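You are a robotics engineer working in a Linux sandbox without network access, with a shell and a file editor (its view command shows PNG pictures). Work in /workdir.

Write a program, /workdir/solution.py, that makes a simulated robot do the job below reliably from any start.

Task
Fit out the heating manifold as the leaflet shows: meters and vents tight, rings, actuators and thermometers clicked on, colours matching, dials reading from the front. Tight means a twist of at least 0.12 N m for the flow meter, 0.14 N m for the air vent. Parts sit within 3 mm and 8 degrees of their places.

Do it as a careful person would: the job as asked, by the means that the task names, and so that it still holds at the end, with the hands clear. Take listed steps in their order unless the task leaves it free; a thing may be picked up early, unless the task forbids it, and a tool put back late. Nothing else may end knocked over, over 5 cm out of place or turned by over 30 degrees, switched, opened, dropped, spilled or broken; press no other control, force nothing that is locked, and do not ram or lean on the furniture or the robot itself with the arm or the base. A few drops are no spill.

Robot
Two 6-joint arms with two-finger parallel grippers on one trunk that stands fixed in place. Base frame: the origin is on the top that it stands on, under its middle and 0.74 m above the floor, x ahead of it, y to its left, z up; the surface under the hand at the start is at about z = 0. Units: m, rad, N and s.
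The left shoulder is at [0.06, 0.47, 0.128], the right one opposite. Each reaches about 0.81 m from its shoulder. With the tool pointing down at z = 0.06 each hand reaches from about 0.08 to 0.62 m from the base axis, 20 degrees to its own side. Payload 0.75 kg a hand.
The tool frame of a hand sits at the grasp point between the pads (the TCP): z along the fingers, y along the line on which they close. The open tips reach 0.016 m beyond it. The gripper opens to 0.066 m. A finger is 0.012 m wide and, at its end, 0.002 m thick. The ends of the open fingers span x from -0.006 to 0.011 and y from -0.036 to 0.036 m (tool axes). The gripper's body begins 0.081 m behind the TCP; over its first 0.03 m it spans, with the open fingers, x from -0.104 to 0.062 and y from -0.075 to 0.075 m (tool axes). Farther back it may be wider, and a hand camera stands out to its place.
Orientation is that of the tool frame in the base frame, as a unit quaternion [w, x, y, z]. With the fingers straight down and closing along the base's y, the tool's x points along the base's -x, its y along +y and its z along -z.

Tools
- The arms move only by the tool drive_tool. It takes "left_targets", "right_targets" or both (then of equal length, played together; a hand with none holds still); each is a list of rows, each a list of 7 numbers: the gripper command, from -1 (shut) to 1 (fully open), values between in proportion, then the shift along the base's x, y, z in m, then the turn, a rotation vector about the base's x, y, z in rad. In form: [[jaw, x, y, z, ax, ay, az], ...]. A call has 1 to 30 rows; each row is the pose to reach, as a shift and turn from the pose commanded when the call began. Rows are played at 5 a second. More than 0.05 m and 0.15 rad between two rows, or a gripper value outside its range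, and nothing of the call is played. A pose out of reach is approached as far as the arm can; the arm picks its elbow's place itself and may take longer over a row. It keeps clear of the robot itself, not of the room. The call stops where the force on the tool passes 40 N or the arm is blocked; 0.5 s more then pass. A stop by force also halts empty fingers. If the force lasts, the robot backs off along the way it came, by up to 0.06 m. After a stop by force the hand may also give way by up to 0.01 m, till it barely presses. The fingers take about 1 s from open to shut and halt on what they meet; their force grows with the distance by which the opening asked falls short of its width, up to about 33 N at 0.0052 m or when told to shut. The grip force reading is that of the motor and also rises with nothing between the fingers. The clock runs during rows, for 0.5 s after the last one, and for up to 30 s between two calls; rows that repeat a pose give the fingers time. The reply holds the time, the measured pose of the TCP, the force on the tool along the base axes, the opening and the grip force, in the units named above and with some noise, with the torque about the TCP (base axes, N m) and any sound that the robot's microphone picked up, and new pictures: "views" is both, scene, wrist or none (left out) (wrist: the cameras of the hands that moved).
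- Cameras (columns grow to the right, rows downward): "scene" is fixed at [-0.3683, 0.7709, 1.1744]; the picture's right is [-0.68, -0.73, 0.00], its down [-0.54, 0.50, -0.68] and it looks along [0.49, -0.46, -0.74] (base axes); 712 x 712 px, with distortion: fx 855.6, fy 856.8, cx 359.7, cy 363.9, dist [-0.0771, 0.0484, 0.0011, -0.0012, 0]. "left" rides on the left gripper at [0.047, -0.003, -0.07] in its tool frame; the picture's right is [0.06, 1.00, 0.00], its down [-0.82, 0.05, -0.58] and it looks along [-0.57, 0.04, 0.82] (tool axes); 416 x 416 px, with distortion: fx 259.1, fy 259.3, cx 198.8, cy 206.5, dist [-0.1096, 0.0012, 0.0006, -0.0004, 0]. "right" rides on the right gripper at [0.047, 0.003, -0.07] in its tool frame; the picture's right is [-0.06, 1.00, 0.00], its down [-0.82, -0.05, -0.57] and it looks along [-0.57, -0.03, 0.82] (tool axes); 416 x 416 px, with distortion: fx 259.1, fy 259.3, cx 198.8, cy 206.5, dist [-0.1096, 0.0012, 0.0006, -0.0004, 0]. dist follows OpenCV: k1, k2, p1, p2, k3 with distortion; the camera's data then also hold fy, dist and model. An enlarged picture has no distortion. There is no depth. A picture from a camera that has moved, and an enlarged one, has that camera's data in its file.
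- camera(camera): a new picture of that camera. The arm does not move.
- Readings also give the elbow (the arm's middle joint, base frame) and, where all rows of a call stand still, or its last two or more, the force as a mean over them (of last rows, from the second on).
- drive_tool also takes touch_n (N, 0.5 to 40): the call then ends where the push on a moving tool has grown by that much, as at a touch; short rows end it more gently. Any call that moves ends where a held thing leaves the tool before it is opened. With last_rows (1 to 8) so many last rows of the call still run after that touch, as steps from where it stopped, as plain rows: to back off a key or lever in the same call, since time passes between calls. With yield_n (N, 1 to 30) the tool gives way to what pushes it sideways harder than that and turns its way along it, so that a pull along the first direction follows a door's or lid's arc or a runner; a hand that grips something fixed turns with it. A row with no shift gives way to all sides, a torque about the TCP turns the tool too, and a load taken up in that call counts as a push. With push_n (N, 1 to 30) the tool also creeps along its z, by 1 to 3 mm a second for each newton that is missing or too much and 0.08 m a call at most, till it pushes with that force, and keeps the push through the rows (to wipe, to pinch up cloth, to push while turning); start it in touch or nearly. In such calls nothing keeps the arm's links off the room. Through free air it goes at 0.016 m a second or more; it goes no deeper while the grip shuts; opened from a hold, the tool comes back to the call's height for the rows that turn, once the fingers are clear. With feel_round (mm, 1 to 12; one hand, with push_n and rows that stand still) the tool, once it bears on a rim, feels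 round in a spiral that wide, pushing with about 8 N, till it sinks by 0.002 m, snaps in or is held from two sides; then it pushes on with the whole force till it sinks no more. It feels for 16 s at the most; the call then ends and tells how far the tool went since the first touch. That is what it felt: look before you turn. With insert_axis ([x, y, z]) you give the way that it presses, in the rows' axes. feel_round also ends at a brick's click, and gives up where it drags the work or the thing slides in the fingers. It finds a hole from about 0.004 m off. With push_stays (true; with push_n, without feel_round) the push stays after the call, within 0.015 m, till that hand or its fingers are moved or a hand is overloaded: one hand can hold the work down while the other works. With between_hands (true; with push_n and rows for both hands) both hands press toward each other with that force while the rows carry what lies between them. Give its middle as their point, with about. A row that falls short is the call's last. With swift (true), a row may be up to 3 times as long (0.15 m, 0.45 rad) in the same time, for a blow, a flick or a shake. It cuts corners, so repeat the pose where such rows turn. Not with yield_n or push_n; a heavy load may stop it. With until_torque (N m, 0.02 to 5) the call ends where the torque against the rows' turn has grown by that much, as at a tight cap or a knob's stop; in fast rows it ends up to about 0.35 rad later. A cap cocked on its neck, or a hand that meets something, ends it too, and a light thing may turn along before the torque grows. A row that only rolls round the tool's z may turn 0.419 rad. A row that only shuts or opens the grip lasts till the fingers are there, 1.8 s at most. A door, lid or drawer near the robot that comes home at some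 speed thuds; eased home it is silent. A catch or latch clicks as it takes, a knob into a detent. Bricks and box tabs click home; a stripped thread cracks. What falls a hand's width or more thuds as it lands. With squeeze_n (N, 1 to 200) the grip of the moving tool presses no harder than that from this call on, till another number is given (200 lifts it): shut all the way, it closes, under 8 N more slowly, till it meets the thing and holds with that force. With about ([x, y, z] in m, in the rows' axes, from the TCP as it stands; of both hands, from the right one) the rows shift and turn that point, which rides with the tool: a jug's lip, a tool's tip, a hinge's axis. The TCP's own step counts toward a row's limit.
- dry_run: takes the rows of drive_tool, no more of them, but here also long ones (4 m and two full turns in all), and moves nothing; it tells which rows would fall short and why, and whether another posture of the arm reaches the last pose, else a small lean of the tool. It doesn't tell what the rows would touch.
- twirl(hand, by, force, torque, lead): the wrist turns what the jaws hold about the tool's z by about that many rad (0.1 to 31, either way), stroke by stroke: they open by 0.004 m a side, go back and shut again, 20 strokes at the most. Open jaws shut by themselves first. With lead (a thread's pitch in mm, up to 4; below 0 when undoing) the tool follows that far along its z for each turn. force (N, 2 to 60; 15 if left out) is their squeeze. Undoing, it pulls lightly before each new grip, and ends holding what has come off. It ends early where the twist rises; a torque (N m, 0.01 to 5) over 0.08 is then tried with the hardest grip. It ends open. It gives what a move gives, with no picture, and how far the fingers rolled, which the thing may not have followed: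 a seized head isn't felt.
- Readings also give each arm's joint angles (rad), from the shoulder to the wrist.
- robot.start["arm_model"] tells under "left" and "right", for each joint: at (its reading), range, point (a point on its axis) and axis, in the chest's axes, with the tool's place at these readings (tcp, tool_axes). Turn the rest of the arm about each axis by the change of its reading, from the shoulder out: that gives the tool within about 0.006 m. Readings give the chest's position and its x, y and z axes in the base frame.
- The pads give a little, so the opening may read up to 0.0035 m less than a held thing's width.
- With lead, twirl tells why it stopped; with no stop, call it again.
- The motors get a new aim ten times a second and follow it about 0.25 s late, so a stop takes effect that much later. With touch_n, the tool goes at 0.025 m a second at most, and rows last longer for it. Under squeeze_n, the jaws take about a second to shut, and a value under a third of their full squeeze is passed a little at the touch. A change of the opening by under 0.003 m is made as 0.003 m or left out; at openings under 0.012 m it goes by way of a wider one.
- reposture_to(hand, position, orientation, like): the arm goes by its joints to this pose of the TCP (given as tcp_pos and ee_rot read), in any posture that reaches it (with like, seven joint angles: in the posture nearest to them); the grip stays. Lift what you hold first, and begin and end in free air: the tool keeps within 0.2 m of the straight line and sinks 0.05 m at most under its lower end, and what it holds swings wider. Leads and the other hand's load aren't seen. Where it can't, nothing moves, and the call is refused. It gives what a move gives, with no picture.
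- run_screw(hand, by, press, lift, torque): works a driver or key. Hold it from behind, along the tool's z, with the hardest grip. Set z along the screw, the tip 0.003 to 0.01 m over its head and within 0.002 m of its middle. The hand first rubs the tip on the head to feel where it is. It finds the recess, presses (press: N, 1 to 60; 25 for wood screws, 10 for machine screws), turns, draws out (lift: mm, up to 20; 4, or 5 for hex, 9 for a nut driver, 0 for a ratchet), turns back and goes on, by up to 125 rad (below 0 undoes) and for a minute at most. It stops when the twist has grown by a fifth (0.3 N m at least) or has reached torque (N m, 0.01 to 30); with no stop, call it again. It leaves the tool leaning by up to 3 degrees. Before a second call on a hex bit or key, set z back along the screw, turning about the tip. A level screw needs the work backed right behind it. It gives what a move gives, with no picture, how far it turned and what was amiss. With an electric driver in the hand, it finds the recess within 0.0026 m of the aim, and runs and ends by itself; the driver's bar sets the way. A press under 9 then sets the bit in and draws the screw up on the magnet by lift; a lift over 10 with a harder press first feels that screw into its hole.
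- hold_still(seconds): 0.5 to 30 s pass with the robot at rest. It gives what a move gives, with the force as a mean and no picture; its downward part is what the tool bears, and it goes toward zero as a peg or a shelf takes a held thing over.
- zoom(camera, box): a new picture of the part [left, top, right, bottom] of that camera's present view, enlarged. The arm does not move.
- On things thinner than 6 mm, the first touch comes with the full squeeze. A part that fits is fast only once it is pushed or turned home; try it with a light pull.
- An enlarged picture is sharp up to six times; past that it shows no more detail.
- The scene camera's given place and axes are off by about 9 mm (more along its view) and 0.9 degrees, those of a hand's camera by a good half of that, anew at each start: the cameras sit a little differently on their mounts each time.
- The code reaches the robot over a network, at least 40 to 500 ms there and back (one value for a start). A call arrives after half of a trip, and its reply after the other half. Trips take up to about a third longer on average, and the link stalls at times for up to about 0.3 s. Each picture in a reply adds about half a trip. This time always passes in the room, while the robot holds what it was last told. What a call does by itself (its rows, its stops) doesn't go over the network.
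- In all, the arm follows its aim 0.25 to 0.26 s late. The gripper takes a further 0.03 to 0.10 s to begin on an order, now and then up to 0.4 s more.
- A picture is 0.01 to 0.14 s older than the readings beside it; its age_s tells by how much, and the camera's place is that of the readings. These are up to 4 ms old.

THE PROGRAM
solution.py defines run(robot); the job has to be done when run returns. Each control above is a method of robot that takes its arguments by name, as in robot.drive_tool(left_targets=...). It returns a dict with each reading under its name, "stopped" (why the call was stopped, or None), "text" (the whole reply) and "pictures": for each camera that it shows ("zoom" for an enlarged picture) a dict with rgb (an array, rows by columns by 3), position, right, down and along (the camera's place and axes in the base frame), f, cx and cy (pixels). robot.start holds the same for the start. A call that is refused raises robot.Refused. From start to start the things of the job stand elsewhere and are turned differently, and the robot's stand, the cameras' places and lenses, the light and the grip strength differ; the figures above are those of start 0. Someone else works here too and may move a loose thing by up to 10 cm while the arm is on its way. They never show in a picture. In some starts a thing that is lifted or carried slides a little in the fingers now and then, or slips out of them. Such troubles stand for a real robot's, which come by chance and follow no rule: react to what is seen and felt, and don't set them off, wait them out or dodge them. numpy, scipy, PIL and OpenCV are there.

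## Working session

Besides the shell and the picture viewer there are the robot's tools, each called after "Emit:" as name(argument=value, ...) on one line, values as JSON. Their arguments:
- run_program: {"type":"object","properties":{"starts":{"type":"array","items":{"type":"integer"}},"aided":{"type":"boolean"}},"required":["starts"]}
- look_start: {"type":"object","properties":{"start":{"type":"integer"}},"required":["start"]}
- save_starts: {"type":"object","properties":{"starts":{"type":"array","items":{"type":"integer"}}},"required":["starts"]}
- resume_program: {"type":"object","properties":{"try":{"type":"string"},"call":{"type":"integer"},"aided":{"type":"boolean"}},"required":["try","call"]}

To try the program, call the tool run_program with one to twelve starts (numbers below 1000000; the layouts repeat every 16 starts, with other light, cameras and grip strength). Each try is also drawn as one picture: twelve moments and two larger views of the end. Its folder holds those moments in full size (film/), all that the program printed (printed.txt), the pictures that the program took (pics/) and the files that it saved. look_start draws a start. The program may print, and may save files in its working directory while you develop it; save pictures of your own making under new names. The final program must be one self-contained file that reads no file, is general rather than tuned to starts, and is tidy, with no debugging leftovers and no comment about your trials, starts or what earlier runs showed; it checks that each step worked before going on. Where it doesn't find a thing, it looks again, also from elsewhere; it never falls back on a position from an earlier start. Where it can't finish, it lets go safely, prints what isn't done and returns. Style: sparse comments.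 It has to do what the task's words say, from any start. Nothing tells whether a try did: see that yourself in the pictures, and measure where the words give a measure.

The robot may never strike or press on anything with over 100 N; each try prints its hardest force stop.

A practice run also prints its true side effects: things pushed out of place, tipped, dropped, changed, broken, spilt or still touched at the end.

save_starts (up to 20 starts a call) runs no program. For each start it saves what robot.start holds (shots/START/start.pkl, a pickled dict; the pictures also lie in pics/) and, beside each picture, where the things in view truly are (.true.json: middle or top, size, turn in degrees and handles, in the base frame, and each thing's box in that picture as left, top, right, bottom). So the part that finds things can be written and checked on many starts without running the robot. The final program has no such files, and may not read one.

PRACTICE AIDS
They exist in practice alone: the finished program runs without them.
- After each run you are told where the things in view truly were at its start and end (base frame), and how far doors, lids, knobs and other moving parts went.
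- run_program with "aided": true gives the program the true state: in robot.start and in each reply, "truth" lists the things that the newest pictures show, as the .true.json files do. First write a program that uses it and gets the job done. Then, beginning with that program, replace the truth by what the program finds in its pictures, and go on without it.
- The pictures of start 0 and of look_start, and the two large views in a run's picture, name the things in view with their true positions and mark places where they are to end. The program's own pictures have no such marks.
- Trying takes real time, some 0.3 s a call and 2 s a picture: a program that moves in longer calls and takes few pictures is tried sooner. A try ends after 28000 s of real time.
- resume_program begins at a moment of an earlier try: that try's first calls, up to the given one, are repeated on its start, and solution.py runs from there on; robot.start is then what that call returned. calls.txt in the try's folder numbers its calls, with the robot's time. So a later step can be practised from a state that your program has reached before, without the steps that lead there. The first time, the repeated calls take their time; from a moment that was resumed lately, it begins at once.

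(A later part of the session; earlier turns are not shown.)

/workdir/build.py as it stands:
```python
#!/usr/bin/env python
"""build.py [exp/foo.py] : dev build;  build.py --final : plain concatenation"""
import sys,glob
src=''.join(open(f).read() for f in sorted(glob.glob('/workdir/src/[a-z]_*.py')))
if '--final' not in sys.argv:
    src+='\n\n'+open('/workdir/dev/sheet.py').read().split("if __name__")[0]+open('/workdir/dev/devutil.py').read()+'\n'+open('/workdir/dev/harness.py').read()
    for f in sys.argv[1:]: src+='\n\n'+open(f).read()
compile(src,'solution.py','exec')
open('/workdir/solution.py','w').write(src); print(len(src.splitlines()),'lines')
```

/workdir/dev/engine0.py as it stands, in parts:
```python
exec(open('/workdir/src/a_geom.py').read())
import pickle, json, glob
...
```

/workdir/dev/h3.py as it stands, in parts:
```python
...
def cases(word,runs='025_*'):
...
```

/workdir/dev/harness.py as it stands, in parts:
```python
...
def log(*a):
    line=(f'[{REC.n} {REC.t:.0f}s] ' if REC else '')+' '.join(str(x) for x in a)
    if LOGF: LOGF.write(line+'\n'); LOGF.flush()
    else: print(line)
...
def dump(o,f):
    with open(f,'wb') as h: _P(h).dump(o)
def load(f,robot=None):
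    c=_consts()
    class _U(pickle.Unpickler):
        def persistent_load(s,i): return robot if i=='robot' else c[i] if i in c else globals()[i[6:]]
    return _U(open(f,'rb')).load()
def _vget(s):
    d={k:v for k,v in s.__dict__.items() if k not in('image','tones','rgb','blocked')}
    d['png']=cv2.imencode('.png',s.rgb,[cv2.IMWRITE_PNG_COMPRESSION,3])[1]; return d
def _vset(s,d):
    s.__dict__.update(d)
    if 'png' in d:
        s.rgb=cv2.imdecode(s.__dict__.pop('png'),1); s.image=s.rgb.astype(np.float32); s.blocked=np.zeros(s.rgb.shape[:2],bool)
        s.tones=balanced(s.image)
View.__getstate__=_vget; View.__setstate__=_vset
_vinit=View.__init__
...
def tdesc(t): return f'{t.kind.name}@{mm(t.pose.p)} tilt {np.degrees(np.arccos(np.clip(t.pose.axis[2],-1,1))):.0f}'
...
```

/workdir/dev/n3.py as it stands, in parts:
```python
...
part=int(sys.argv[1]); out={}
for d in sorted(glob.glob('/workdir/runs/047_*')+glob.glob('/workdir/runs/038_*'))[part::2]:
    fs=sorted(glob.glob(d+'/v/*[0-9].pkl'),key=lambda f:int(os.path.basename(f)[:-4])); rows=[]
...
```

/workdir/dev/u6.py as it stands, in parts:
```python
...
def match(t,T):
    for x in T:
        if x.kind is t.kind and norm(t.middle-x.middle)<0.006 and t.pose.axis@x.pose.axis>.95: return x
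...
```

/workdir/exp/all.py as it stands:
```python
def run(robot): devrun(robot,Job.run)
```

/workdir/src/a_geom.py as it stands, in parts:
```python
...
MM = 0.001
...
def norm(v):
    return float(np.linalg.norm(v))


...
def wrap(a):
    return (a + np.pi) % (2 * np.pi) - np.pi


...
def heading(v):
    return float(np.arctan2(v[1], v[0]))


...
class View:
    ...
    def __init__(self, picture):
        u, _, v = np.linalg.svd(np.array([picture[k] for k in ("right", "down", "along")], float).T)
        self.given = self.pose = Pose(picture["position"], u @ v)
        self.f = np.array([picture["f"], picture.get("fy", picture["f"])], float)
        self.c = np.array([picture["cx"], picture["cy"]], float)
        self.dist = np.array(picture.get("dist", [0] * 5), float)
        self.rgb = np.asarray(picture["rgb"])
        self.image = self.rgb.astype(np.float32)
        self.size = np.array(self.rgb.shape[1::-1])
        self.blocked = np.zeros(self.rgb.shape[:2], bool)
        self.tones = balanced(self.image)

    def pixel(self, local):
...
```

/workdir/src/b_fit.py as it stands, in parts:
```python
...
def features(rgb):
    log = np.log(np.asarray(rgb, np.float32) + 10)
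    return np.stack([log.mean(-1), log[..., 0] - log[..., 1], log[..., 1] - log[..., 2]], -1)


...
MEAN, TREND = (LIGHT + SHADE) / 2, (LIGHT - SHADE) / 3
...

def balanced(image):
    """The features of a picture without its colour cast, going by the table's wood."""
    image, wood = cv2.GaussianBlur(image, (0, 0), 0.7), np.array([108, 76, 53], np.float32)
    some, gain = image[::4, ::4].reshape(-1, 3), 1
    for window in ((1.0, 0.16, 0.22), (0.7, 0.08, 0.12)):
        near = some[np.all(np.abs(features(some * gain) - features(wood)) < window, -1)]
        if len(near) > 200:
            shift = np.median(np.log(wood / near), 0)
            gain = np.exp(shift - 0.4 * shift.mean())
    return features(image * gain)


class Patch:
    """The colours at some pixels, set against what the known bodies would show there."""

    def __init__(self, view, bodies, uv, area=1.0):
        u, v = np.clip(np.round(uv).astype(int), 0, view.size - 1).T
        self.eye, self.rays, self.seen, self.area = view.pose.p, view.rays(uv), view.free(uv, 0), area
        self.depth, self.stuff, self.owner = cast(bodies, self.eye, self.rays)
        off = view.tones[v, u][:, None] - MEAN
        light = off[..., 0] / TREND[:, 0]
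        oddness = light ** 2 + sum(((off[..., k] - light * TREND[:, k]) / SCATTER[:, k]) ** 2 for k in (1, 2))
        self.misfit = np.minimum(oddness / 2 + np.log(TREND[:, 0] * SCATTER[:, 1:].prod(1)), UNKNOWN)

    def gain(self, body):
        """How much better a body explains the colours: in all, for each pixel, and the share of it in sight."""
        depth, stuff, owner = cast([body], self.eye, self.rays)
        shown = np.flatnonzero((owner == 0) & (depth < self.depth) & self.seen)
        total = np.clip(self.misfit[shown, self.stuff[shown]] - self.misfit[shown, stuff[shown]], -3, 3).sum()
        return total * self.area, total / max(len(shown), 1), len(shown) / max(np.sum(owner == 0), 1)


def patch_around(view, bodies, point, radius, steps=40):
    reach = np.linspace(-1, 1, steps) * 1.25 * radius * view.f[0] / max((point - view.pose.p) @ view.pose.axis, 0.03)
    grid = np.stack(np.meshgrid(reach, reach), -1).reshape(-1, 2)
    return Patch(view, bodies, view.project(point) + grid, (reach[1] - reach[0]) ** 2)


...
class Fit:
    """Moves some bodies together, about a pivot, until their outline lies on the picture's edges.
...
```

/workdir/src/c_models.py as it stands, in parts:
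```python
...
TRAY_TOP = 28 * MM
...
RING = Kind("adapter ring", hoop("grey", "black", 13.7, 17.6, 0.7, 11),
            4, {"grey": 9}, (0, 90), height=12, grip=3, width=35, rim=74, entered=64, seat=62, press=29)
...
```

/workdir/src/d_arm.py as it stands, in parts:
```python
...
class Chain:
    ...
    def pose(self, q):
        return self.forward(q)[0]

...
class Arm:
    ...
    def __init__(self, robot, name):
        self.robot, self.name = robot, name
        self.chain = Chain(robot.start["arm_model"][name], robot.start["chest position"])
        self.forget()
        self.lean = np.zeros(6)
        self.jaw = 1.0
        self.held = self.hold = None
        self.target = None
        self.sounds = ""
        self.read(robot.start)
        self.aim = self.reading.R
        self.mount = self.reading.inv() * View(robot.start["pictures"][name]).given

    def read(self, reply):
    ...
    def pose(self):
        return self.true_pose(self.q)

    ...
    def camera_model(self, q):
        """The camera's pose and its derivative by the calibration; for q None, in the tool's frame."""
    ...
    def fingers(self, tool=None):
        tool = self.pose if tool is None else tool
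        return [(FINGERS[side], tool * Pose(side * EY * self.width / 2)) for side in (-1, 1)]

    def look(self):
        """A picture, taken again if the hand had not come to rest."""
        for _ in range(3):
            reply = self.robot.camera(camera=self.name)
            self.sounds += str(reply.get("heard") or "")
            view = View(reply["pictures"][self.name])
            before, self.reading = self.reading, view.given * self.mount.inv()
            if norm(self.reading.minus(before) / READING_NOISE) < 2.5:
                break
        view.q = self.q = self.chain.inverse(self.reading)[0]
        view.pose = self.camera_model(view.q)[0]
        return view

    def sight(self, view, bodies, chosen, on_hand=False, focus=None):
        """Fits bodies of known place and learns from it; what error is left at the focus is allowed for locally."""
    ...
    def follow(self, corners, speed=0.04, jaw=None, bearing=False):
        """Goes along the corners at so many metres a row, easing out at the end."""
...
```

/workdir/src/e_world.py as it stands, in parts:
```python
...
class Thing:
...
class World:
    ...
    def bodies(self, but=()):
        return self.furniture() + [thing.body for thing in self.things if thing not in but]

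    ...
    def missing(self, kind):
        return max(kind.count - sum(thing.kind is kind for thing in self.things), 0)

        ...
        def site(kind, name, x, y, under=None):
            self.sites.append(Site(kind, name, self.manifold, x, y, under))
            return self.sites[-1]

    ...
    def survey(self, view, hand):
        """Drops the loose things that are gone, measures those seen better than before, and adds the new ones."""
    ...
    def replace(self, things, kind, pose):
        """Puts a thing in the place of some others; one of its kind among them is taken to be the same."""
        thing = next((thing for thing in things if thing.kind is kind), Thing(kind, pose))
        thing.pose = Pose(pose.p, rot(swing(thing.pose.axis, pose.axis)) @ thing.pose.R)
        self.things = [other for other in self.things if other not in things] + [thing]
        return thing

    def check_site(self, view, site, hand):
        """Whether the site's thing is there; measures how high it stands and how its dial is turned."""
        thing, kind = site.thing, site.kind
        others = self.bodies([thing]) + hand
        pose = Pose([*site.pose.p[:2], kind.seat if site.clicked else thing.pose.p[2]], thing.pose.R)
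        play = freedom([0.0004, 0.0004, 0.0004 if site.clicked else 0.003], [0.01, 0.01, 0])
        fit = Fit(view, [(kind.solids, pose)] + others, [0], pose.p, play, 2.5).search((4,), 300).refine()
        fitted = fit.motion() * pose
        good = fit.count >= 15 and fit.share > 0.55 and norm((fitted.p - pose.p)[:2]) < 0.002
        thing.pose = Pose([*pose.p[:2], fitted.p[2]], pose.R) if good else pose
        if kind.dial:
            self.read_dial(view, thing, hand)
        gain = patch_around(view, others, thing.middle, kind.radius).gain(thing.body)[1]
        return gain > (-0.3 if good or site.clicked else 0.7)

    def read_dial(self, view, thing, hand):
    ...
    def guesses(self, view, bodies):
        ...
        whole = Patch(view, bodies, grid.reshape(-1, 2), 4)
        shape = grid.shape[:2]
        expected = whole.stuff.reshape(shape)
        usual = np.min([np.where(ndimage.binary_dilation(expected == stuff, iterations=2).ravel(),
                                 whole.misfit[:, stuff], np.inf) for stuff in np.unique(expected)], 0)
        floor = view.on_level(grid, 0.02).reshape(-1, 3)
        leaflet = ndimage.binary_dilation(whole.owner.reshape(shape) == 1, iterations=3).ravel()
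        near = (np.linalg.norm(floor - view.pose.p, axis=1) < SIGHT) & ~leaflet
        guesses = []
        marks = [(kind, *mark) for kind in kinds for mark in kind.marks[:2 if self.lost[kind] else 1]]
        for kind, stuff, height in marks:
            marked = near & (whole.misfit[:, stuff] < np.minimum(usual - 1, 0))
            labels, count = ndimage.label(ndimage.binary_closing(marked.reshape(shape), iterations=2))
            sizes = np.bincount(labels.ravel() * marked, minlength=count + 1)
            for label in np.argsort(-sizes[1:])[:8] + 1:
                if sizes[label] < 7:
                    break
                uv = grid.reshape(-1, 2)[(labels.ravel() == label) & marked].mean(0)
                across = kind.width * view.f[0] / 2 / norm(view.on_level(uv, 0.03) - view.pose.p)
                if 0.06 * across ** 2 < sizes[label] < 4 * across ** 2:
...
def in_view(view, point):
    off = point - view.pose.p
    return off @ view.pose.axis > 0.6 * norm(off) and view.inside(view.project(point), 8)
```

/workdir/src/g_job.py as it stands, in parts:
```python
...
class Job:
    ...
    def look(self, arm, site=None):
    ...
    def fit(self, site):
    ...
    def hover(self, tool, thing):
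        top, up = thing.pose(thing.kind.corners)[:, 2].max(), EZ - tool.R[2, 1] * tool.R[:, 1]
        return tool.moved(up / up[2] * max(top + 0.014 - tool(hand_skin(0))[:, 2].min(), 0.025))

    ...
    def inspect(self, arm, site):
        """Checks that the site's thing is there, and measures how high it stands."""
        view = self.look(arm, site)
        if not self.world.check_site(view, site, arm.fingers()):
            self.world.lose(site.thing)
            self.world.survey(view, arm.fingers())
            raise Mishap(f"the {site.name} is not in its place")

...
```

```bash
cd /workdir; cp -r src old/src_047; grep -n "tones\|balanced" src/*.py dev/harness.py; python - <<'EOF'
def sub(f,a,b):
    s=open(f).read(); assert s.count(a)==1,(f,a,s.count(a)); open(f,'w').write(s.replace(a,b))
s=open('src/b_fit.py').read()
a=s.index('def balanced(image):'); b=s.index('class Patch:')
s=s[:a]+'''def colour_cast(view):
    """The log of the gains that would give the table's wood its usual colour in this picture."""
    wood, some = np.array([108, 76, 53]), view.smooth[::4, ::4].reshape(-1, 3)
    near = some[np.all(np.abs(features(some) - features(wood)) < (0.7, 0.11, 0.14), -1)]
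    shift = np.median(np.log(wood / near), 0) if len(near) > 200 else np.zeros(3)
    return shift - 0.4 * shift.mean()


'''+s[b:]
open('src/b_fit.py','w').write(s)
sub('src/b_fit.py','''        off = view.tones[v, u][:, None] - MEAN
''','''        off = features(view.smooth[v, u] * np.exp(np.median(view.casts, 0)))[:, None] - MEAN
''')
sub('src/a_geom.py','''        self.size = np.array(self.rgb.shape[1::-1])
''','''        self.smooth = cv2.GaussianBlur(self.image, (0, 0), 0.7)
        self.size = np.array(self.rgb.shape[1::-1])
''')
sub('src/a_geom.py','''        self.tones = balanced(self.image)
''','''        # Set for a hand's pictures: the arm's joint angles, and the colour casts that its camera has shown.
        self.q = self.casts = None
''')
sub('src/d_arm.py','''        view.pose = self.camera_model(view.q)[0]
        return view

    def sight''','''        if len(self.casts) < 12:
            self.casts.append(colour_cast(view))
        view.pose, view.casts = self.camera_model(view.q)[0], self.casts
        return view

    def sight''')
sub('src/d_arm.py','''        self.sounds = ""
        self.read(robot.start)
''','''        self.sounds = ""
        self.casts = []
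        self.read(robot.start)
''')
sub('dev/harness.py',"not in('image','tones','rgb','blocked')","not in('image','tones','smooth','rgb','blocked')")
sub('dev/harness.py',"        s.tones=balanced(s.image)\n","        s.smooth=cv2.GaussianBlur(s.image,(0,0),0.7); s.casts=d.get('casts') or [np.zeros(3)]\n")
EOF
cat > dev/wbcommon.py <<'EOF'
exec(open('/workdir/dev/cases.py').read())
def oldcast(view):
    wood=np.array([108,76,53],np.float32); some,gain=view.smooth[::4,::4].reshape(-1,3),np.ones(3)
    for window in ((1.0, 0.16, 0.22), (0.7, 0.08, 0.12)):
        near = some[np.all(np.abs(features(some * gain) - features(wood)) < window, -1)]
        if len(near) > 200:
            shift = np.median(np.log(wood / near), 0); gain = np.exp(shift - 0.4 * shift.mean())
    return np.log(gain)
def side(view):
    e=view.pose.p; return abs(wrap(-heading(e-(0.05,0.47,0))-view.q[0]))<abs(wrap(heading(e-(0.05,-0.47,0))-view.q[0]))
def vfiles(d,suffix=''):
    fs=[f for f in glob.glob(d+'/v/*.pkl') if re.fullmatch(r'\d+'+suffix,os.path.basename(f)[:-4])]
    return sorted(fs,key=lambda f:int(re.match(r'\d+',os.path.basename(f))[0]))
def casts_of(d):
    C={True:[],False:[]}
    for f in vfiles(d):
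        view=load(f)[1]; c=C[bool(side(view))]
        if len(c)<12: c.append(colour_cast(view))
        if min(map(len,C.values()))>=12: break
    return C
EOF
cat > dev/n6.py <<'EOF'
exec(open('/workdir/dev/wbcommon.py').read())
part=int(sys.argv[1]); out=[]
LAST=[None]; _r=Fit.refine
def r2(s,*a): LAST[0]=s; return _r(s,*a)
Fit.refine=r2
def test(w,view,hand,site,C):
    th=site.thing; p0=th.pose; w.check_site(view,site,hand); f=LAST[0]; o=[f.count,f.share]
    for c in ([oldcast(view)],C):
        view.casts=c; _,g,ins=patch_around(view,w.bodies([th])+hand,th.middle,th.kind.radius).gain(th.body); o.append(float(g))
    return o+[ins]
for d in sorted(glob.glob('/workdir/runs/047_*')+glob.glob('/workdir/runs/038_*')+glob.glob('/workdir/runs/040_*'))[part::2]:
    C=casts_of(d)
    for f in vfiles(d,'s'):
        w,view,hand,k=load(f); site=w.sites[k]; c=C[bool(side(view))]
        out.append((d[14:],view.call,site.kind.name.split()[-1],True,site.clicked,*test(w,view,hand,site,c)))
        # an empty site of the same sort in the same picture
        nxt=w.sites[k+1] if k+1<len(w.sites) else None
        if nxt and nxt.thing is None and nxt.kind.name.split()[-1]==site.kind.name.split()[-1] and in_view(view,nxt.pose.p) and not (nxt.under and not nxt.under.done):
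            nxt.thing=Thing(nxt.kind,nxt.pose); w.things.append(nxt.thing)
            out.append((d[14:],view.call,site.kind.name.split()[-1],False,False,*test(w,view,hand,nxt,c)))
pickle.dump(out,open(f'/workdir/v/cs{part}.pkl','wb'))
EOF
export OMP_NUM_THREADS=1 OPENBLAS_NUM_THREADS=1; time (python dev/n6.py 0 & python dev/n6.py 1; wait); cat > dev/n7.py <<'EOF'
import pickle,numpy as np
np.set_printoptions(suppress=True,linewidth=170,precision=2)
R=pickle.load(open('/workdir/v/cs0.pkl','rb'))+pickle.load(open('/workdir/v/cs1.pkl','rb'))
for kind in ('meter','vent','collar','ring','actuator','thermometer'):
    for there in (True,False):
        A=np.array([r[5:] for r in R if r[2]==kind and r[3]==there and (there or r[9]>0.6)])
        if not len(A): continue
        q=[0,1,5,50] if there else [50,95,99,100]
        print(kind,there,len(A),'count',np.percentile(A[:,0],q),'share',np.percentile(A[:,1],q),'old',np.percentile(A[:,2],q),'new',np.percentile(A[:,3],q))
for r in R:
    if r[3] and min(r[7:9])<0.4: print(r[:5],np.array(r[5:]))
EOF
python dev/n7.py
```

```text
src/a_geom.py:90:        self.tones = balanced(self.image)
src/b_fit.py:41:def balanced(image):
src/b_fit.py:60:        off = view.tones[v, u][:, None] - MEAN
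dev/harness.py:52:    d={k:v for k,v in s.__dict__.items() if k not in('image','tones','rgb','blocked')}
dev/harness.py:58:        s.tones=balanced(s.image)
meter True 576 count [ 56.    60.    79.75 157.5 ] share [0.58 0.69 0.78 0.91] old [-0.14  0.14  0.42  1.1 ] new [0.26 0.34 0.59 1.11]
meter False 311 count [24.  42.5 56.9 62. ] share [0.17 0.46 0.6  0.71] old [-1.67 -0.52 -0.33 -0.01] new [-1.54 -0.4  -0.02  0.09]
vent True 288 count [ 81.    95.74 104.   142.5 ] share [0.64 0.69 0.73 0.81] old [0.94 1.09 1.21 1.64] new [0.67 1.16 1.24 1.59]
vent False 106 count [ 2.    6.75 10.95 12.  ] share [0.02 0.05 0.1  0.18] old [-2.51 -2.23 -2.04 -2.04] new [-2.53 -2.29 -2.07 -1.96]
collar True 96 count [34.   42.55 49.5  79.5 ] share [0.72 0.73 0.74 0.88] old [2.42 2.46 2.54 2.76] new [2.47 2.5  2.56 2.8 ]
collar False 33 count [ 0.   12.4  18.44 21.  ] share [0.   0.16 0.23 0.25] old [-2.95 -2.77 -2.71 -2.68] new [-2.97 -2.78 -2.75 -2.74]
ring True 100 count [ 50.    64.85  93.8  126.  ] share [0.47 0.65 0.73 0.9 ] old [-0.62  0.01  0.72  1.48] new [0.13 0.2  0.71 1.6 ]
ring False 39 count [26.   41.   41.62 42.  ] share [0.4  0.55 0.68 0.75] old [-1.3  -0.52 -0.47 -0.44] new [-1.12 -0.36  0.04  0.11]
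actuator True 96 count [178.  183.7 190.  222.5] share [0.83 0.83 0.89 0.98] old [1.84 2.01 2.16 2.46] new [1.82 1.9  2.03 2.33]
actuator False 63 count [ 7.   17.9  23.38 24.  ] share [0.04 0.11 0.13 0.13] old [-2.5  -2.12 -2.04 -2.03] new [-2.66 -2.28 -2.08 -1.95]
thermometer True 48 count [282.   283.41 287.05 327.  ] share [0.9  0.9  0.92 0.97] old [0.5  0.54 0.61 1.84] new [0.82 0.84 0.98 1.8 ]
thermometer False 11 count [ 8.  12.  12.8 13. ] share [0.05 0.08 0.08 0.08] old [-1.94 -1.61 -1.52 -1.5 ] new [-2.24 -1.89 -1.85 -1.84]
('038_start1200', 157, 'meter', True, False) [176.     0.86   0.46   0.39   1.  ]
('038_start1200', 202, 'meter', True, False) [176.     0.91   0.49   0.37   1.  ]
('038_start1204', 274, 'meter', True, False) [197.     0.94   0.34   1.11   1.  ]
('038_start1204', 296, 'meter', True, False) [187.     0.92   0.31   1.43   1.  ]
('038_start1206', 200, 'meter', True, False) [112.     0.97   0.03   0.31   1.  ]
('038_start1206', 334, 'meter', True, False) [186.     0.88   0.83   0.36   1.  ]
('038_start1206', 356, 'meter', True, False) [185.     0.94   0.7    0.26   1.  ]
('038_start1206', 377, 'meter', True, False) [192.     0.91   0.85   0.35   1.  ]
('038_start1213', 355, 'meter', True, False) [208.     0.93   0.27   0.3    1.  ]
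('047_start1297', 278, 'meter', True, False) [166.     0.96   0.22   0.36   1.  ]
('047_start1297', 366, 'meter', True, False) [173.     0.9    0.25   0.54   1.  ]
('047_start1297', 389, 'meter', True, False) [175.     0.95   0.23   0.37   1.  ]
('047_start1297', 410, 'meter', True, False) [170.     0.96   0.1    0.27   1.  ]
('047_start1297', 931, 'ring', True, True) [76.    0.95 -0.62  0.72  0.85]
('047_start1308', 328, 'meter', True, False) [170.     0.91   0.32   0.85   1.  ]
('047_start1308', 1016, 'ring', True, True) [106.     0.96   0.02   0.13   0.9 ]
('047_start2003', 95, 'meter', True, False) [98.    0.84  0.4   0.5   1.  ]
('047_start2003', 116, 'meter', True, False) [182.     0.81   0.38   0.63   1.  ]
('047_start2003', 139, 'meter', True, False) [199.     0.94   0.36   0.51   1.  ]
('047_start2003', 161, 'meter', True, False) [189.     0.9    0.28   0.48   1.  ]
('038_start1203', 958, 'ring', True, True) [140.     0.93   0.04   0.21   0.85]
('038_start1214', 233, 'meter', True, False) [229.     0.91   0.34   0.59   1.  ]
('038_start1214', 452, 'meter', True, False) [227.     0.94   0.29   0.81   1.  ]
('038_start1214', 473, 'meter', True, False) [216.     0.93   0.36   0.71   1.  ]
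('047_start1299', 932, 'ring', True, True) [144.     1.     0.33   0.5    0.89]
('047_start2005', 140, 'meter', True, False) [163.     0.81  -0.11   0.46   1.  ]
('047_start2005', 161, 'meter', True, False) [177.     0.89  -0.14   0.27   1.  ]
('047_start2005', 182, 'meter', True, False) [182.     0.92  -0.12   0.28   1.  ]
('047_start2005', 250, 'meter', True, False) [164.     0.8    0.28   0.88   1.  ]
('047_start2005', 271, 'meter', True, False) [178.     0.87   0.15   0.82   1.  ]
('047_start2005', 292, 'meter', True, False) [172.     0.91   0.2    0.87   1.  ]
('047_start2005', 363, 'meter', True, False) [165.     0.81   0.35   0.86   1.  ]
('047_start2005', 385, 'meter', True, False) [180.     0.89   0.16   0.71   1.  ]
('047_start2005', 406, 'meter', True, False) [187.     0.93   0.13   0.62   1.  ]
real	0m55.531s
user	1m42.752s
sys	0m4.718s
```

```bash
cd /workdir; python - <<'EOF'
def sub(f,a,b):
    s=open(f).read(); assert s.count(a)==1,(f,a,s.count(a)); open(f,'w').write(s.replace(a,b))
sub('src/e_world.py','''        return gain > (-0.3 if good or site.clicked else 0.7)
''','''        return gain > (np.interp(fit.count * fit.share, [45, 90], [-0.3, -1.3]) if good or site.clicked else 0.7)
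''')
sub('src/g_job.py','''        """Checks that the site's thing is there, and measures how high it stands."""
        view = self.look(arm, site)
        if not self.world.check_site(view, site, arm.fingers()):
''','''        """Checks that the site's thing is there, if need be from higher up too, and measures how high it stands."""
        if self.world.check_site(self.look(arm, site), site, arm.fingers()):
            return
        arm.follow([self.hover(arm.pose, site.thing)], 0.012)
        view = self.look(arm, site)
        if not self.world.check_site(view, site, arm.fingers()):
''')
EOF
cat > dev/n8.py <<'EOF'
exec(open('/workdir/dev/wbcommon.py').read())
part=int(sys.argv[1])
runs=[d for p in sys.argv[2:] for d in sorted(glob.glob(f'/workdir/runs/{p}*'))]
for d in runs[part::2]:
    C=casts_of(d); fs=vfiles(d); N=[0,0]
    for f in fs:
        res=[]
        for mode in (0,1):
            w,view,hand=load(f); w.__dict__.setdefault('letdowns',[]); view.casts=C[bool(side(view))] if mode else [oldcast(view)]
            before=list(w.things); w.survey(view,hand); res.append((w.things,w.present,before))
        def has(L,t): return any(o.kind is t.kind and norm(o.middle-t.middle)<0.012 for o in L)
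        for m,name in ((0,'only old'),(1,'only new')):
            N[m]+=len(res[m][1])
            for t in res[m][0]:
                if not has(res[1-m][0],t): print(d[14:],view.call,name,tdesc(t),'known' if t in res[m][2] else 'fresh','range %.2f'%norm(t.middle-view.pose.p),flush=True)
    print(d[14:],'views',len(fs),'present old/new',N,flush=True)
EOF
export OMP_NUM_THREADS=1 OPENBLAS_NUM_THREADS=1; time (python dev/n8.py 0 047 040 > v/n8_0.txt 2>&1 & python dev/n8.py 1 047 040 > v/n8_1.txt 2>&1; wait); cat v/n8_?.txt
```

```text
Still running in the background as job /tmp/bash_jobs.1000/232324cfc806 (pid 14453).
```

```bash
cd /workdir; cat v/n8_?.txt
```

```text
047_start1297 42 only old lock collar@[149.4 371.1  -0.7] tilt 0 fresh range 0.30
047_start1297 443 only new adapter ring@[ 297.3 -270.7   -0.6] tilt 0 known range 0.40
047_start1297 608 only new adapter ring@[ 380.7 -113.5   20.6] tilt 86 fresh range 0.18
047_start1297 650 only new adapter ring@[ 380.8 -111.8   21.2] tilt 87 fresh range 0.18
047_start1297 669 only new adapter ring@[ 298.1 -270.9   -0.7] tilt 0 fresh range 0.24
047_start1297 735 only old adapter ring@[ 273.1 -142.9   79.4] tilt 100 fresh range 0.11
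047_start1297 793 only old adapter ring@[ 273.1 -142.9   79.4] tilt 100 known range 0.17
047_start1297 806 only old adapter ring@[ 273.1 -142.9   79.4] tilt 100 known range 0.17
047_start1297 866 only old adapter ring@[362.6  -4.   75.6] tilt 90 fresh range 0.12
047_start1297 1105 only old adapter ring@[296.9  19.   21.6] tilt 90 fresh range 0.17
047_start1297 views 151 present old/new [83, 81]
047_start1301 views 130 present old/new [75, 75]
047_start1305 views 130 present old/new [72, 73]
047_start1308 71 only old purple actuator@[ 293.8 -434.8    0. ] tilt 0 fresh range 0.26
047_start1308 views 140 present old/new [89, 87]
047_start1311 views 115 present old/new [71, 71]
047_start2003 views 119 present old/new [73, 72]
040_start1232 views 56 present old/new [72, 73]
040_start1236 31 only new lock collar@[158.4 302.7  -0.7] tilt 0 fresh range 0.41
040_start1236 138 only new yellow actuator@[ -83.7 -172.9   21.3] tilt 90 fresh range 0.29
040_start1236 views 48 present old/new [64, 66]
040_start1240 13 only new lock collar@[181.7 200.5  12.2] tilt 90 fresh range 0.40
040_start1240 404 only old yellow actuator@[307.4 214.2  73.1] tilt 65 fresh range 0.19
047_start1299 views 117 present old/new [77, 77]
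047_start1302 views 122 present old/new [82, 82]
047_start1307 102 only old adapter ring@[ 627.3 -584.    17.6] tilt 90 fresh range 0.28
047_start1307 views 131 present old/new [76, 75]
047_start1309 946 only new adapter ring@[308.8  46.7  75.2] tilt 97 fresh range 0.13
047_start1309 views 131 present old/new [74, 75]
047_start1315 views 126 present old/new [77, 77]
047_start2005 7 only old adapter ring@[ 244.4 -276.3   -0.7] tilt 0 fresh range 0.37
047_start2005 views 140 present old/new [85, 85]
040_start1234 247 only old adapter ring@[228.3 545.4  17.6] tilt 90 fresh range 0.24
040_start1234 254 only old adapter ring@[275.  109.4  21.5] tilt 90 fresh range 0.38
040_start1234 254 only old adapter ring@[353.  110.8  21.6] tilt 90 fresh range 0.35
040_start1234 399 only new adapter ring@[276.7 114.6  74. ] tilt 102 fresh range 0.19
040_start1234 523 only old adapter ring@[ 282.1 -141.9   75.6] tilt 90 fresh range 0.21
040_start1234 572 only new adapter ring@[344.1  79.8  76.8] tilt 84 fresh range 0.18
040_start1234 696 only old adapter ring@[345.4  78.3  75.4] tilt 81 fresh range 0.18
```

```bash
cd /workdir; kill -- -$(cat /tmp/bash_jobs.1000/232324cfc806/pid); tail -n 12 v/n8_?.txt; grep -hE " lose " runs/039_*/log.txt runs/040_*/log.txt | sed -E 's/.*lose (.*)@\[ *([-0-9.]+) +([-0-9.]+) +([-0-9.]+) *\].*/\4 \1/' | sort -n | awk '{printf "%s; ", $1} END {print ""}'; grep -E "found.* (7[0-9]|8[0-9]|9[0-9]|5[5-9]|6[0-9])\.[0-9]? *\] tilt" runs/039_*/log.txt runs/040_*/log.txt | cut -c6-140
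```

```text
==> v/n8_0.txt <==
047_start1301 views 130 present old/new [75, 75]
047_start1305 views 130 present old/new [72, 73]
047_start1308 71 only old purple actuator@[ 293.8 -434.8    0. ] tilt 0 fresh range 0.26
047_start1308 views 140 present old/new [89, 87]
047_start1311 views 115 present old/new [71, 71]
047_start2003 views 119 present old/new [73, 72]
040_start1232 views 56 present old/new [72, 73]
040_start1236 31 only new lock collar@[158.4 302.7  -0.7] tilt 0 fresh range 0.41
040_start1236 138 only new yellow actuator@[ -83.7 -172.9   21.3] tilt 90 fresh range 0.29
040_start1236 views 48 present old/new [64, 66]
040_start1240 13 only new lock collar@[181.7 200.5  12.2] tilt 90 fresh range 0.40
040_start1240 404 only old yellow actuator@[307.4 214.2  73.1] tilt 65 fresh range 0.19

==> v/n8_1.txt <==
047_start1309 946 only new adapter ring@[308.8  46.7  75.2] tilt 97 fresh range 0.13
047_start1309 views 131 present old/new [74, 75]
047_start1315 views 126 present old/new [77, 77]
047_start2005 7 only old adapter ring@[ 244.4 -276.3   -0.7] tilt 0 fresh range 0.37
047_start2005 views 140 present old/new [85, 85]
040_start1234 247 only old adapter ring@[228.3 545.4  17.6] tilt 90 fresh range 0.24
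040_start1234 254 only old adapter ring@[275.  109.4  21.5] tilt 90 fresh range 0.38
040_start1234 254 only old adapter ring@[353.  110.8  21.6] tilt 90 fresh range 0.35
040_start1234 399 only new adapter ring@[276.7 114.6  74. ] tilt 102 fresh range 0.19
040_start1234 523 only old adapter ring@[ 282.1 -141.9   75.6] tilt 90 fresh range 0.21
040_start1234 572 only new adapter ring@[344.1  79.8  76.8] tilt 84 fresh range 0.18
040_start1234 696 only old adapter ring@[345.4  78.3  75.4] tilt 81 fresh range 0.18
-0.8; -0.7; -0.7; -0.7; -0.7; -0.7; -0.7; -0.4; -0.; 0.; 2.4; 2.4; 3.2; 3.3; 3.3; 3.3; 7.1; 7.2; 7.4; 7.5; 8.; 8.6; 13.6; 13.7; 13.8; 13.8; 13.8; 13.9; 13.9; 13.9; 13.9; 13.9; 13.9; 13.9; 13.9; 13.9; 13.9; 13.9; 14.; 14.2; 14.2; 14.2; 14.2; 14.2; 14.7; 15.; 15.4; 15.6; 15.9; 16.; 16.1; 16.1; 16.2; 16.2; 16.3; 16.3; 16.4; 17.; 17.1; 17.2; 17.4; 17.6; 17.6; 17.6; 17.6; 17.6; 17.6; 17.6; 17.7; 17.8; 17.8; 17.9; 18.; 18.; 18.1; 18.7; 18.7; 18.9; 19.1; 19.3; 19.4; 19.7; 20.1; 20.5; 20.8; 20.8; 20.8; 21.; 21.; 21.; 21.; 21.; 21.1; 21.6; 21.6; 21.6; 21.6; 21.7; 21.7; 22.2; 23.; 23.2; 23.2; 23.3; 23.7; 23.7; 23.9; 24.8; 24.9; 25.; 25.2; 25.4; 25.5; 25.6; 25.7; 25.9; 26.; 26.5; 26.8; 30.2; 30.5; 31.2; 33.7; 34.6; 38.1; 38.5; 42.2; 42.4; 48.1; 49.2; 50.6; 52.2; 52.8; 57.2; 61.1; 62.6; 63.1; 63.3; 63.7; 68.1; 70.1; 71.6; 73.; 73.1; 73.2; 73.6; 74.5; 75.; 75.4; 75.5; 75.5; 75.6; 75.6; 75.6; 75.6; 75.6; 75.6; 75.6; 75.6; 75.6; 75.6; 75.6; 75.6; 75.6; 75.6; 75.6; 75.6; 75.6; 75.6; 76.; 76.; 76.8; 76.9; 77.9; 77.9; 78.2; 78.4; 78.5; 79.1; 79.3; 79.9; 80.3; 81.3; 82.; 86.9; 87.4; 88.2; 92.9; 95.; 100.9; 103.1; 105.8; 106.1; 107.4; 108.; 108.5; 108.8; 108.8; 109.; 109.6; 110.1; 110.7; 110.7; 110.8; 110.9; 111.; 111.; 111.; 111.1; 111.5; 111.6; 111.6; 111.7; 111.8; 113.3; 113.4; 113.6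; 113.6; 113.7; 113.8; 114.4; 114.8; 114.8; 115.1; 115.1; 115.3; 115.8; 118.6; 120.4; 121.2; 127.6; 130.; 131.3; 131.9; 143.6; 147.; 148.4; 148.6; 149.; 149.1; 149.4; 150.; 150.2; 151.2; 151.4; 152.8; 153.; 153.6; 154.6; 154.7; 154.8; 155.4; 155.4; 155.8; 155.9; 158.; 177.3; 
039_start1216/log.txt:[2238 3816s]    found adapter ring@[397.5  86.   76. ] tilt 93 view 2238 range 0.17
039_start1216/log.txt:[2493 4328s]    found adapter ring@[328.6 206.8  75.6] tilt 90 view 2493 range 0.19
039_start1216/log.txt:[2531 4398s]    found adapter ring@[394.7 277.5  75.6] tilt 90 view 2531 range 0.30
039_start1216/log.txt:[2855 5036s]    found adapter ring@[324.9 102.   57.2] tilt 0 view 2855 range 0.26
039_start1216/log.txt:[2937 5201s]    found adapter ring@[386.2  10.7  74.5] tilt 82 view 2937 range 0.18
039_start1216/log.txt:[3076 5475s]    found adapter ring@[397.   85.5  76. ] tilt 93 view 3076 range 0.17
039_start1216/log.txt:[3668 6573s]    found adapter ring@[333.2  75.2  75.6] tilt 90 view 3668 range 0.19
039_start1216/log.txt:[3685 6612s]    found adapter ring@[330.3 247.5  75.6] tilt 90 view 3685 range 0.26
039_start1216/log.txt:[3934 7175s]    found adapter ring@[329.2 157.5  77.9] tilt 71 view 3934 range 0.20
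039_start1216/log.txt:[4075 7498s]    found adapter ring@[329.5 237.1  75.6] tilt 90 view 4075 range 0.29
039_start1216/log.txt:[4104 7563s]    found adapter ring@[306.   70.   75.6] tilt 90 view 4104 range 0.22
039_start1216/log.txt:[4286 7960s]    found adapter ring@[326.7 -77.6  75.6] tilt 90 view 4286 range 0.24
039_start1216/log.txt:[4317 8029s]    found adapter ring@[329.7 158.1  79.1] tilt 71 view 4317 range 0.20
039_start1216/log.txt:[4441 8310s]    found adapter ring@[330.  157.9  78.4] tilt 71 view 4441 range 0.20
039_start1216/log.txt:[4669 8807s]    found adapter ring@[312.5 -27.7  78.5] tilt 90 view 4669 range 0.17
039_start1216/log.txt:[4788 9069s]    found adapter ring@[329.5 210.6  75.6] tilt 90 view 4788 range 0.15
039_start1219/log.txt:[2355 4087s]    found adapter ring@[233.8 -78.6  75.6] tilt 90 view 2355 range 0.19
039_start1219/log.txt:[2561 4450s]    found adapter ring@[220.6 -65.9  73.2] tilt 66 view 2561 range 0.13
039_start1222/log.txt:[1027 1376s]    found adapter ring@[202.7 203.5  64.2] tilt 0 view 1027 range 0.19
039_start1223/log.txt:[1188 1830s]    found adapter ring@[290.3 123.7  75.6] tilt 90 view 1188 range 0.18
039_start1223/log.txt:[1458 2454s]    found adapter ring@[279.2 128.1  75.6] tilt 90 view 1458 range 0.18
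039_start1223/log.txt:[1707 3020s]    found adapter ring@[278.9 127.2  75.6] tilt 90 view 1707 range 0.18
039_start1223/log.txt:[1864 3372s]    found adapter ring@[ 303.7 -173.5   75.6] tilt 90 view 1864 range 0.28
039_start1223/log.txt:[4246 8781s]    found red thermometer@[362.8 143.8  74.8] tilt 44 view 4246 range 0.18
039_start1225/log.txt:[2823 5163s]    found adapter ring@[ 243.9 -115.6   64.2] tilt 0 view 2823 range 0.20
039_start1227/log.txt:[2252 4737s]    found adapter ring@[279.9 -63.   64.1] tilt 0 view 2252 range 0.22
039_start1228/log.txt:[2016 3944s]    found adapter ring@[ 369.9 -176.2   73.6] tilt 81 view 2016 range 0.16
039_start1228/log.txt:[2186 4216s]    found adapter ring@[ 292.8 -158.1   75.6] tilt 90 view 2186 range 0.18
039_start1228/log.txt:[2220 4270s]    found adapter ring@[ 282.1 -163.6   75.6] tilt 90 view 2220 range 0.18
039_start1228/log.txt:[2376 4629s]    found adapter ring@[ 315.7 -185.3   75.5] tilt 90 view 2376 range 0.20
039_start1228/log.txt:[2434 4756s]    found adapter ring@[301.   12.3  75.6] tilt 90 view 2434 range 0.18
039_start1228/log.txt:[2491 4887s]    found adapter ring@[312.   -1.8  77.9] tilt 75 view 2491 range 0.18
039_start1228/log.txt:[2530 4974s]    found adapter ring@[312.7  -4.1  76.9] tilt 80 view 2530 range 0.19
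039_start1228/log.txt:[2535 4982s]    found adapter ring@[ 299.5 -108.1   78.2] tilt 86 view 2535 range 0.17
039_start1228/log.txt:[2606 5161s]    found adapter ring@[ 315.5 -183.1   73.2] tilt 86 view 2606 range 0.20
039_start1231/log.txt:[703 1242s]    found adapter ring@[298.4 177.1  75.6] tilt 90 view 703 range 0.26
040_start1234/log.txt:[390 827s]    found adapter ring@[344.3 -39.   75. ] tilt 89 view 390 range 0.18
040_start1234/log.txt:[454 985s]    found adapter ring@[355.7  66.7  76.8] tilt 98 view 454 range 0.18
040_start1234/log.txt:[523 1166s]    found adapter ring@[ 282.1 -141.9   75.6] tilt 90 view 523 range 0.21
040_start1234/log.txt:[696 1580s]    found adapter ring@[345.4  78.3  75.4] tilt 81 view 696 range 0.18
040_start1240/log.txt:[404 772s]    found yellow actuator@[307.4 214.2  73.1] tilt 65 view 404 range 0.19
040_start1240/log.txt:[782 1613s]    found yellow actuator@[307.2 214.8  71.6] tilt 65 view 782 range 0.19
```

```bash
cd /workdir; python - <<'EOF'
def sub(f,a,b):
    s=open(f).read(); assert s.count(a)==1,(f,a,s.count(a)); open(f,'w').write(s.replace(a,b))
sub('src/e_world.py','''        guesses = []
        for level in (0.0, TRAY_TOP) + (4 * MM, 58 * MM) * bool(self.lost[kind]):
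            for tilt in kind.tilts:
''','''        guesses, dropped = [], any(p[2] > 0.06 for p in self.lost[kind])
        for level in (0.0, TRAY_TOP) + (4 * MM, 58 * MM) * dropped:
            # A ring does not stay on its edge on top of a bar.
            for tilt in [0] if kind is RING and level > TRAY_TOP else kind.tilts:
''')
EOF
python build.py exp/all.py; awk 'length>120' src/*.py
```

```text
2358 lines
```

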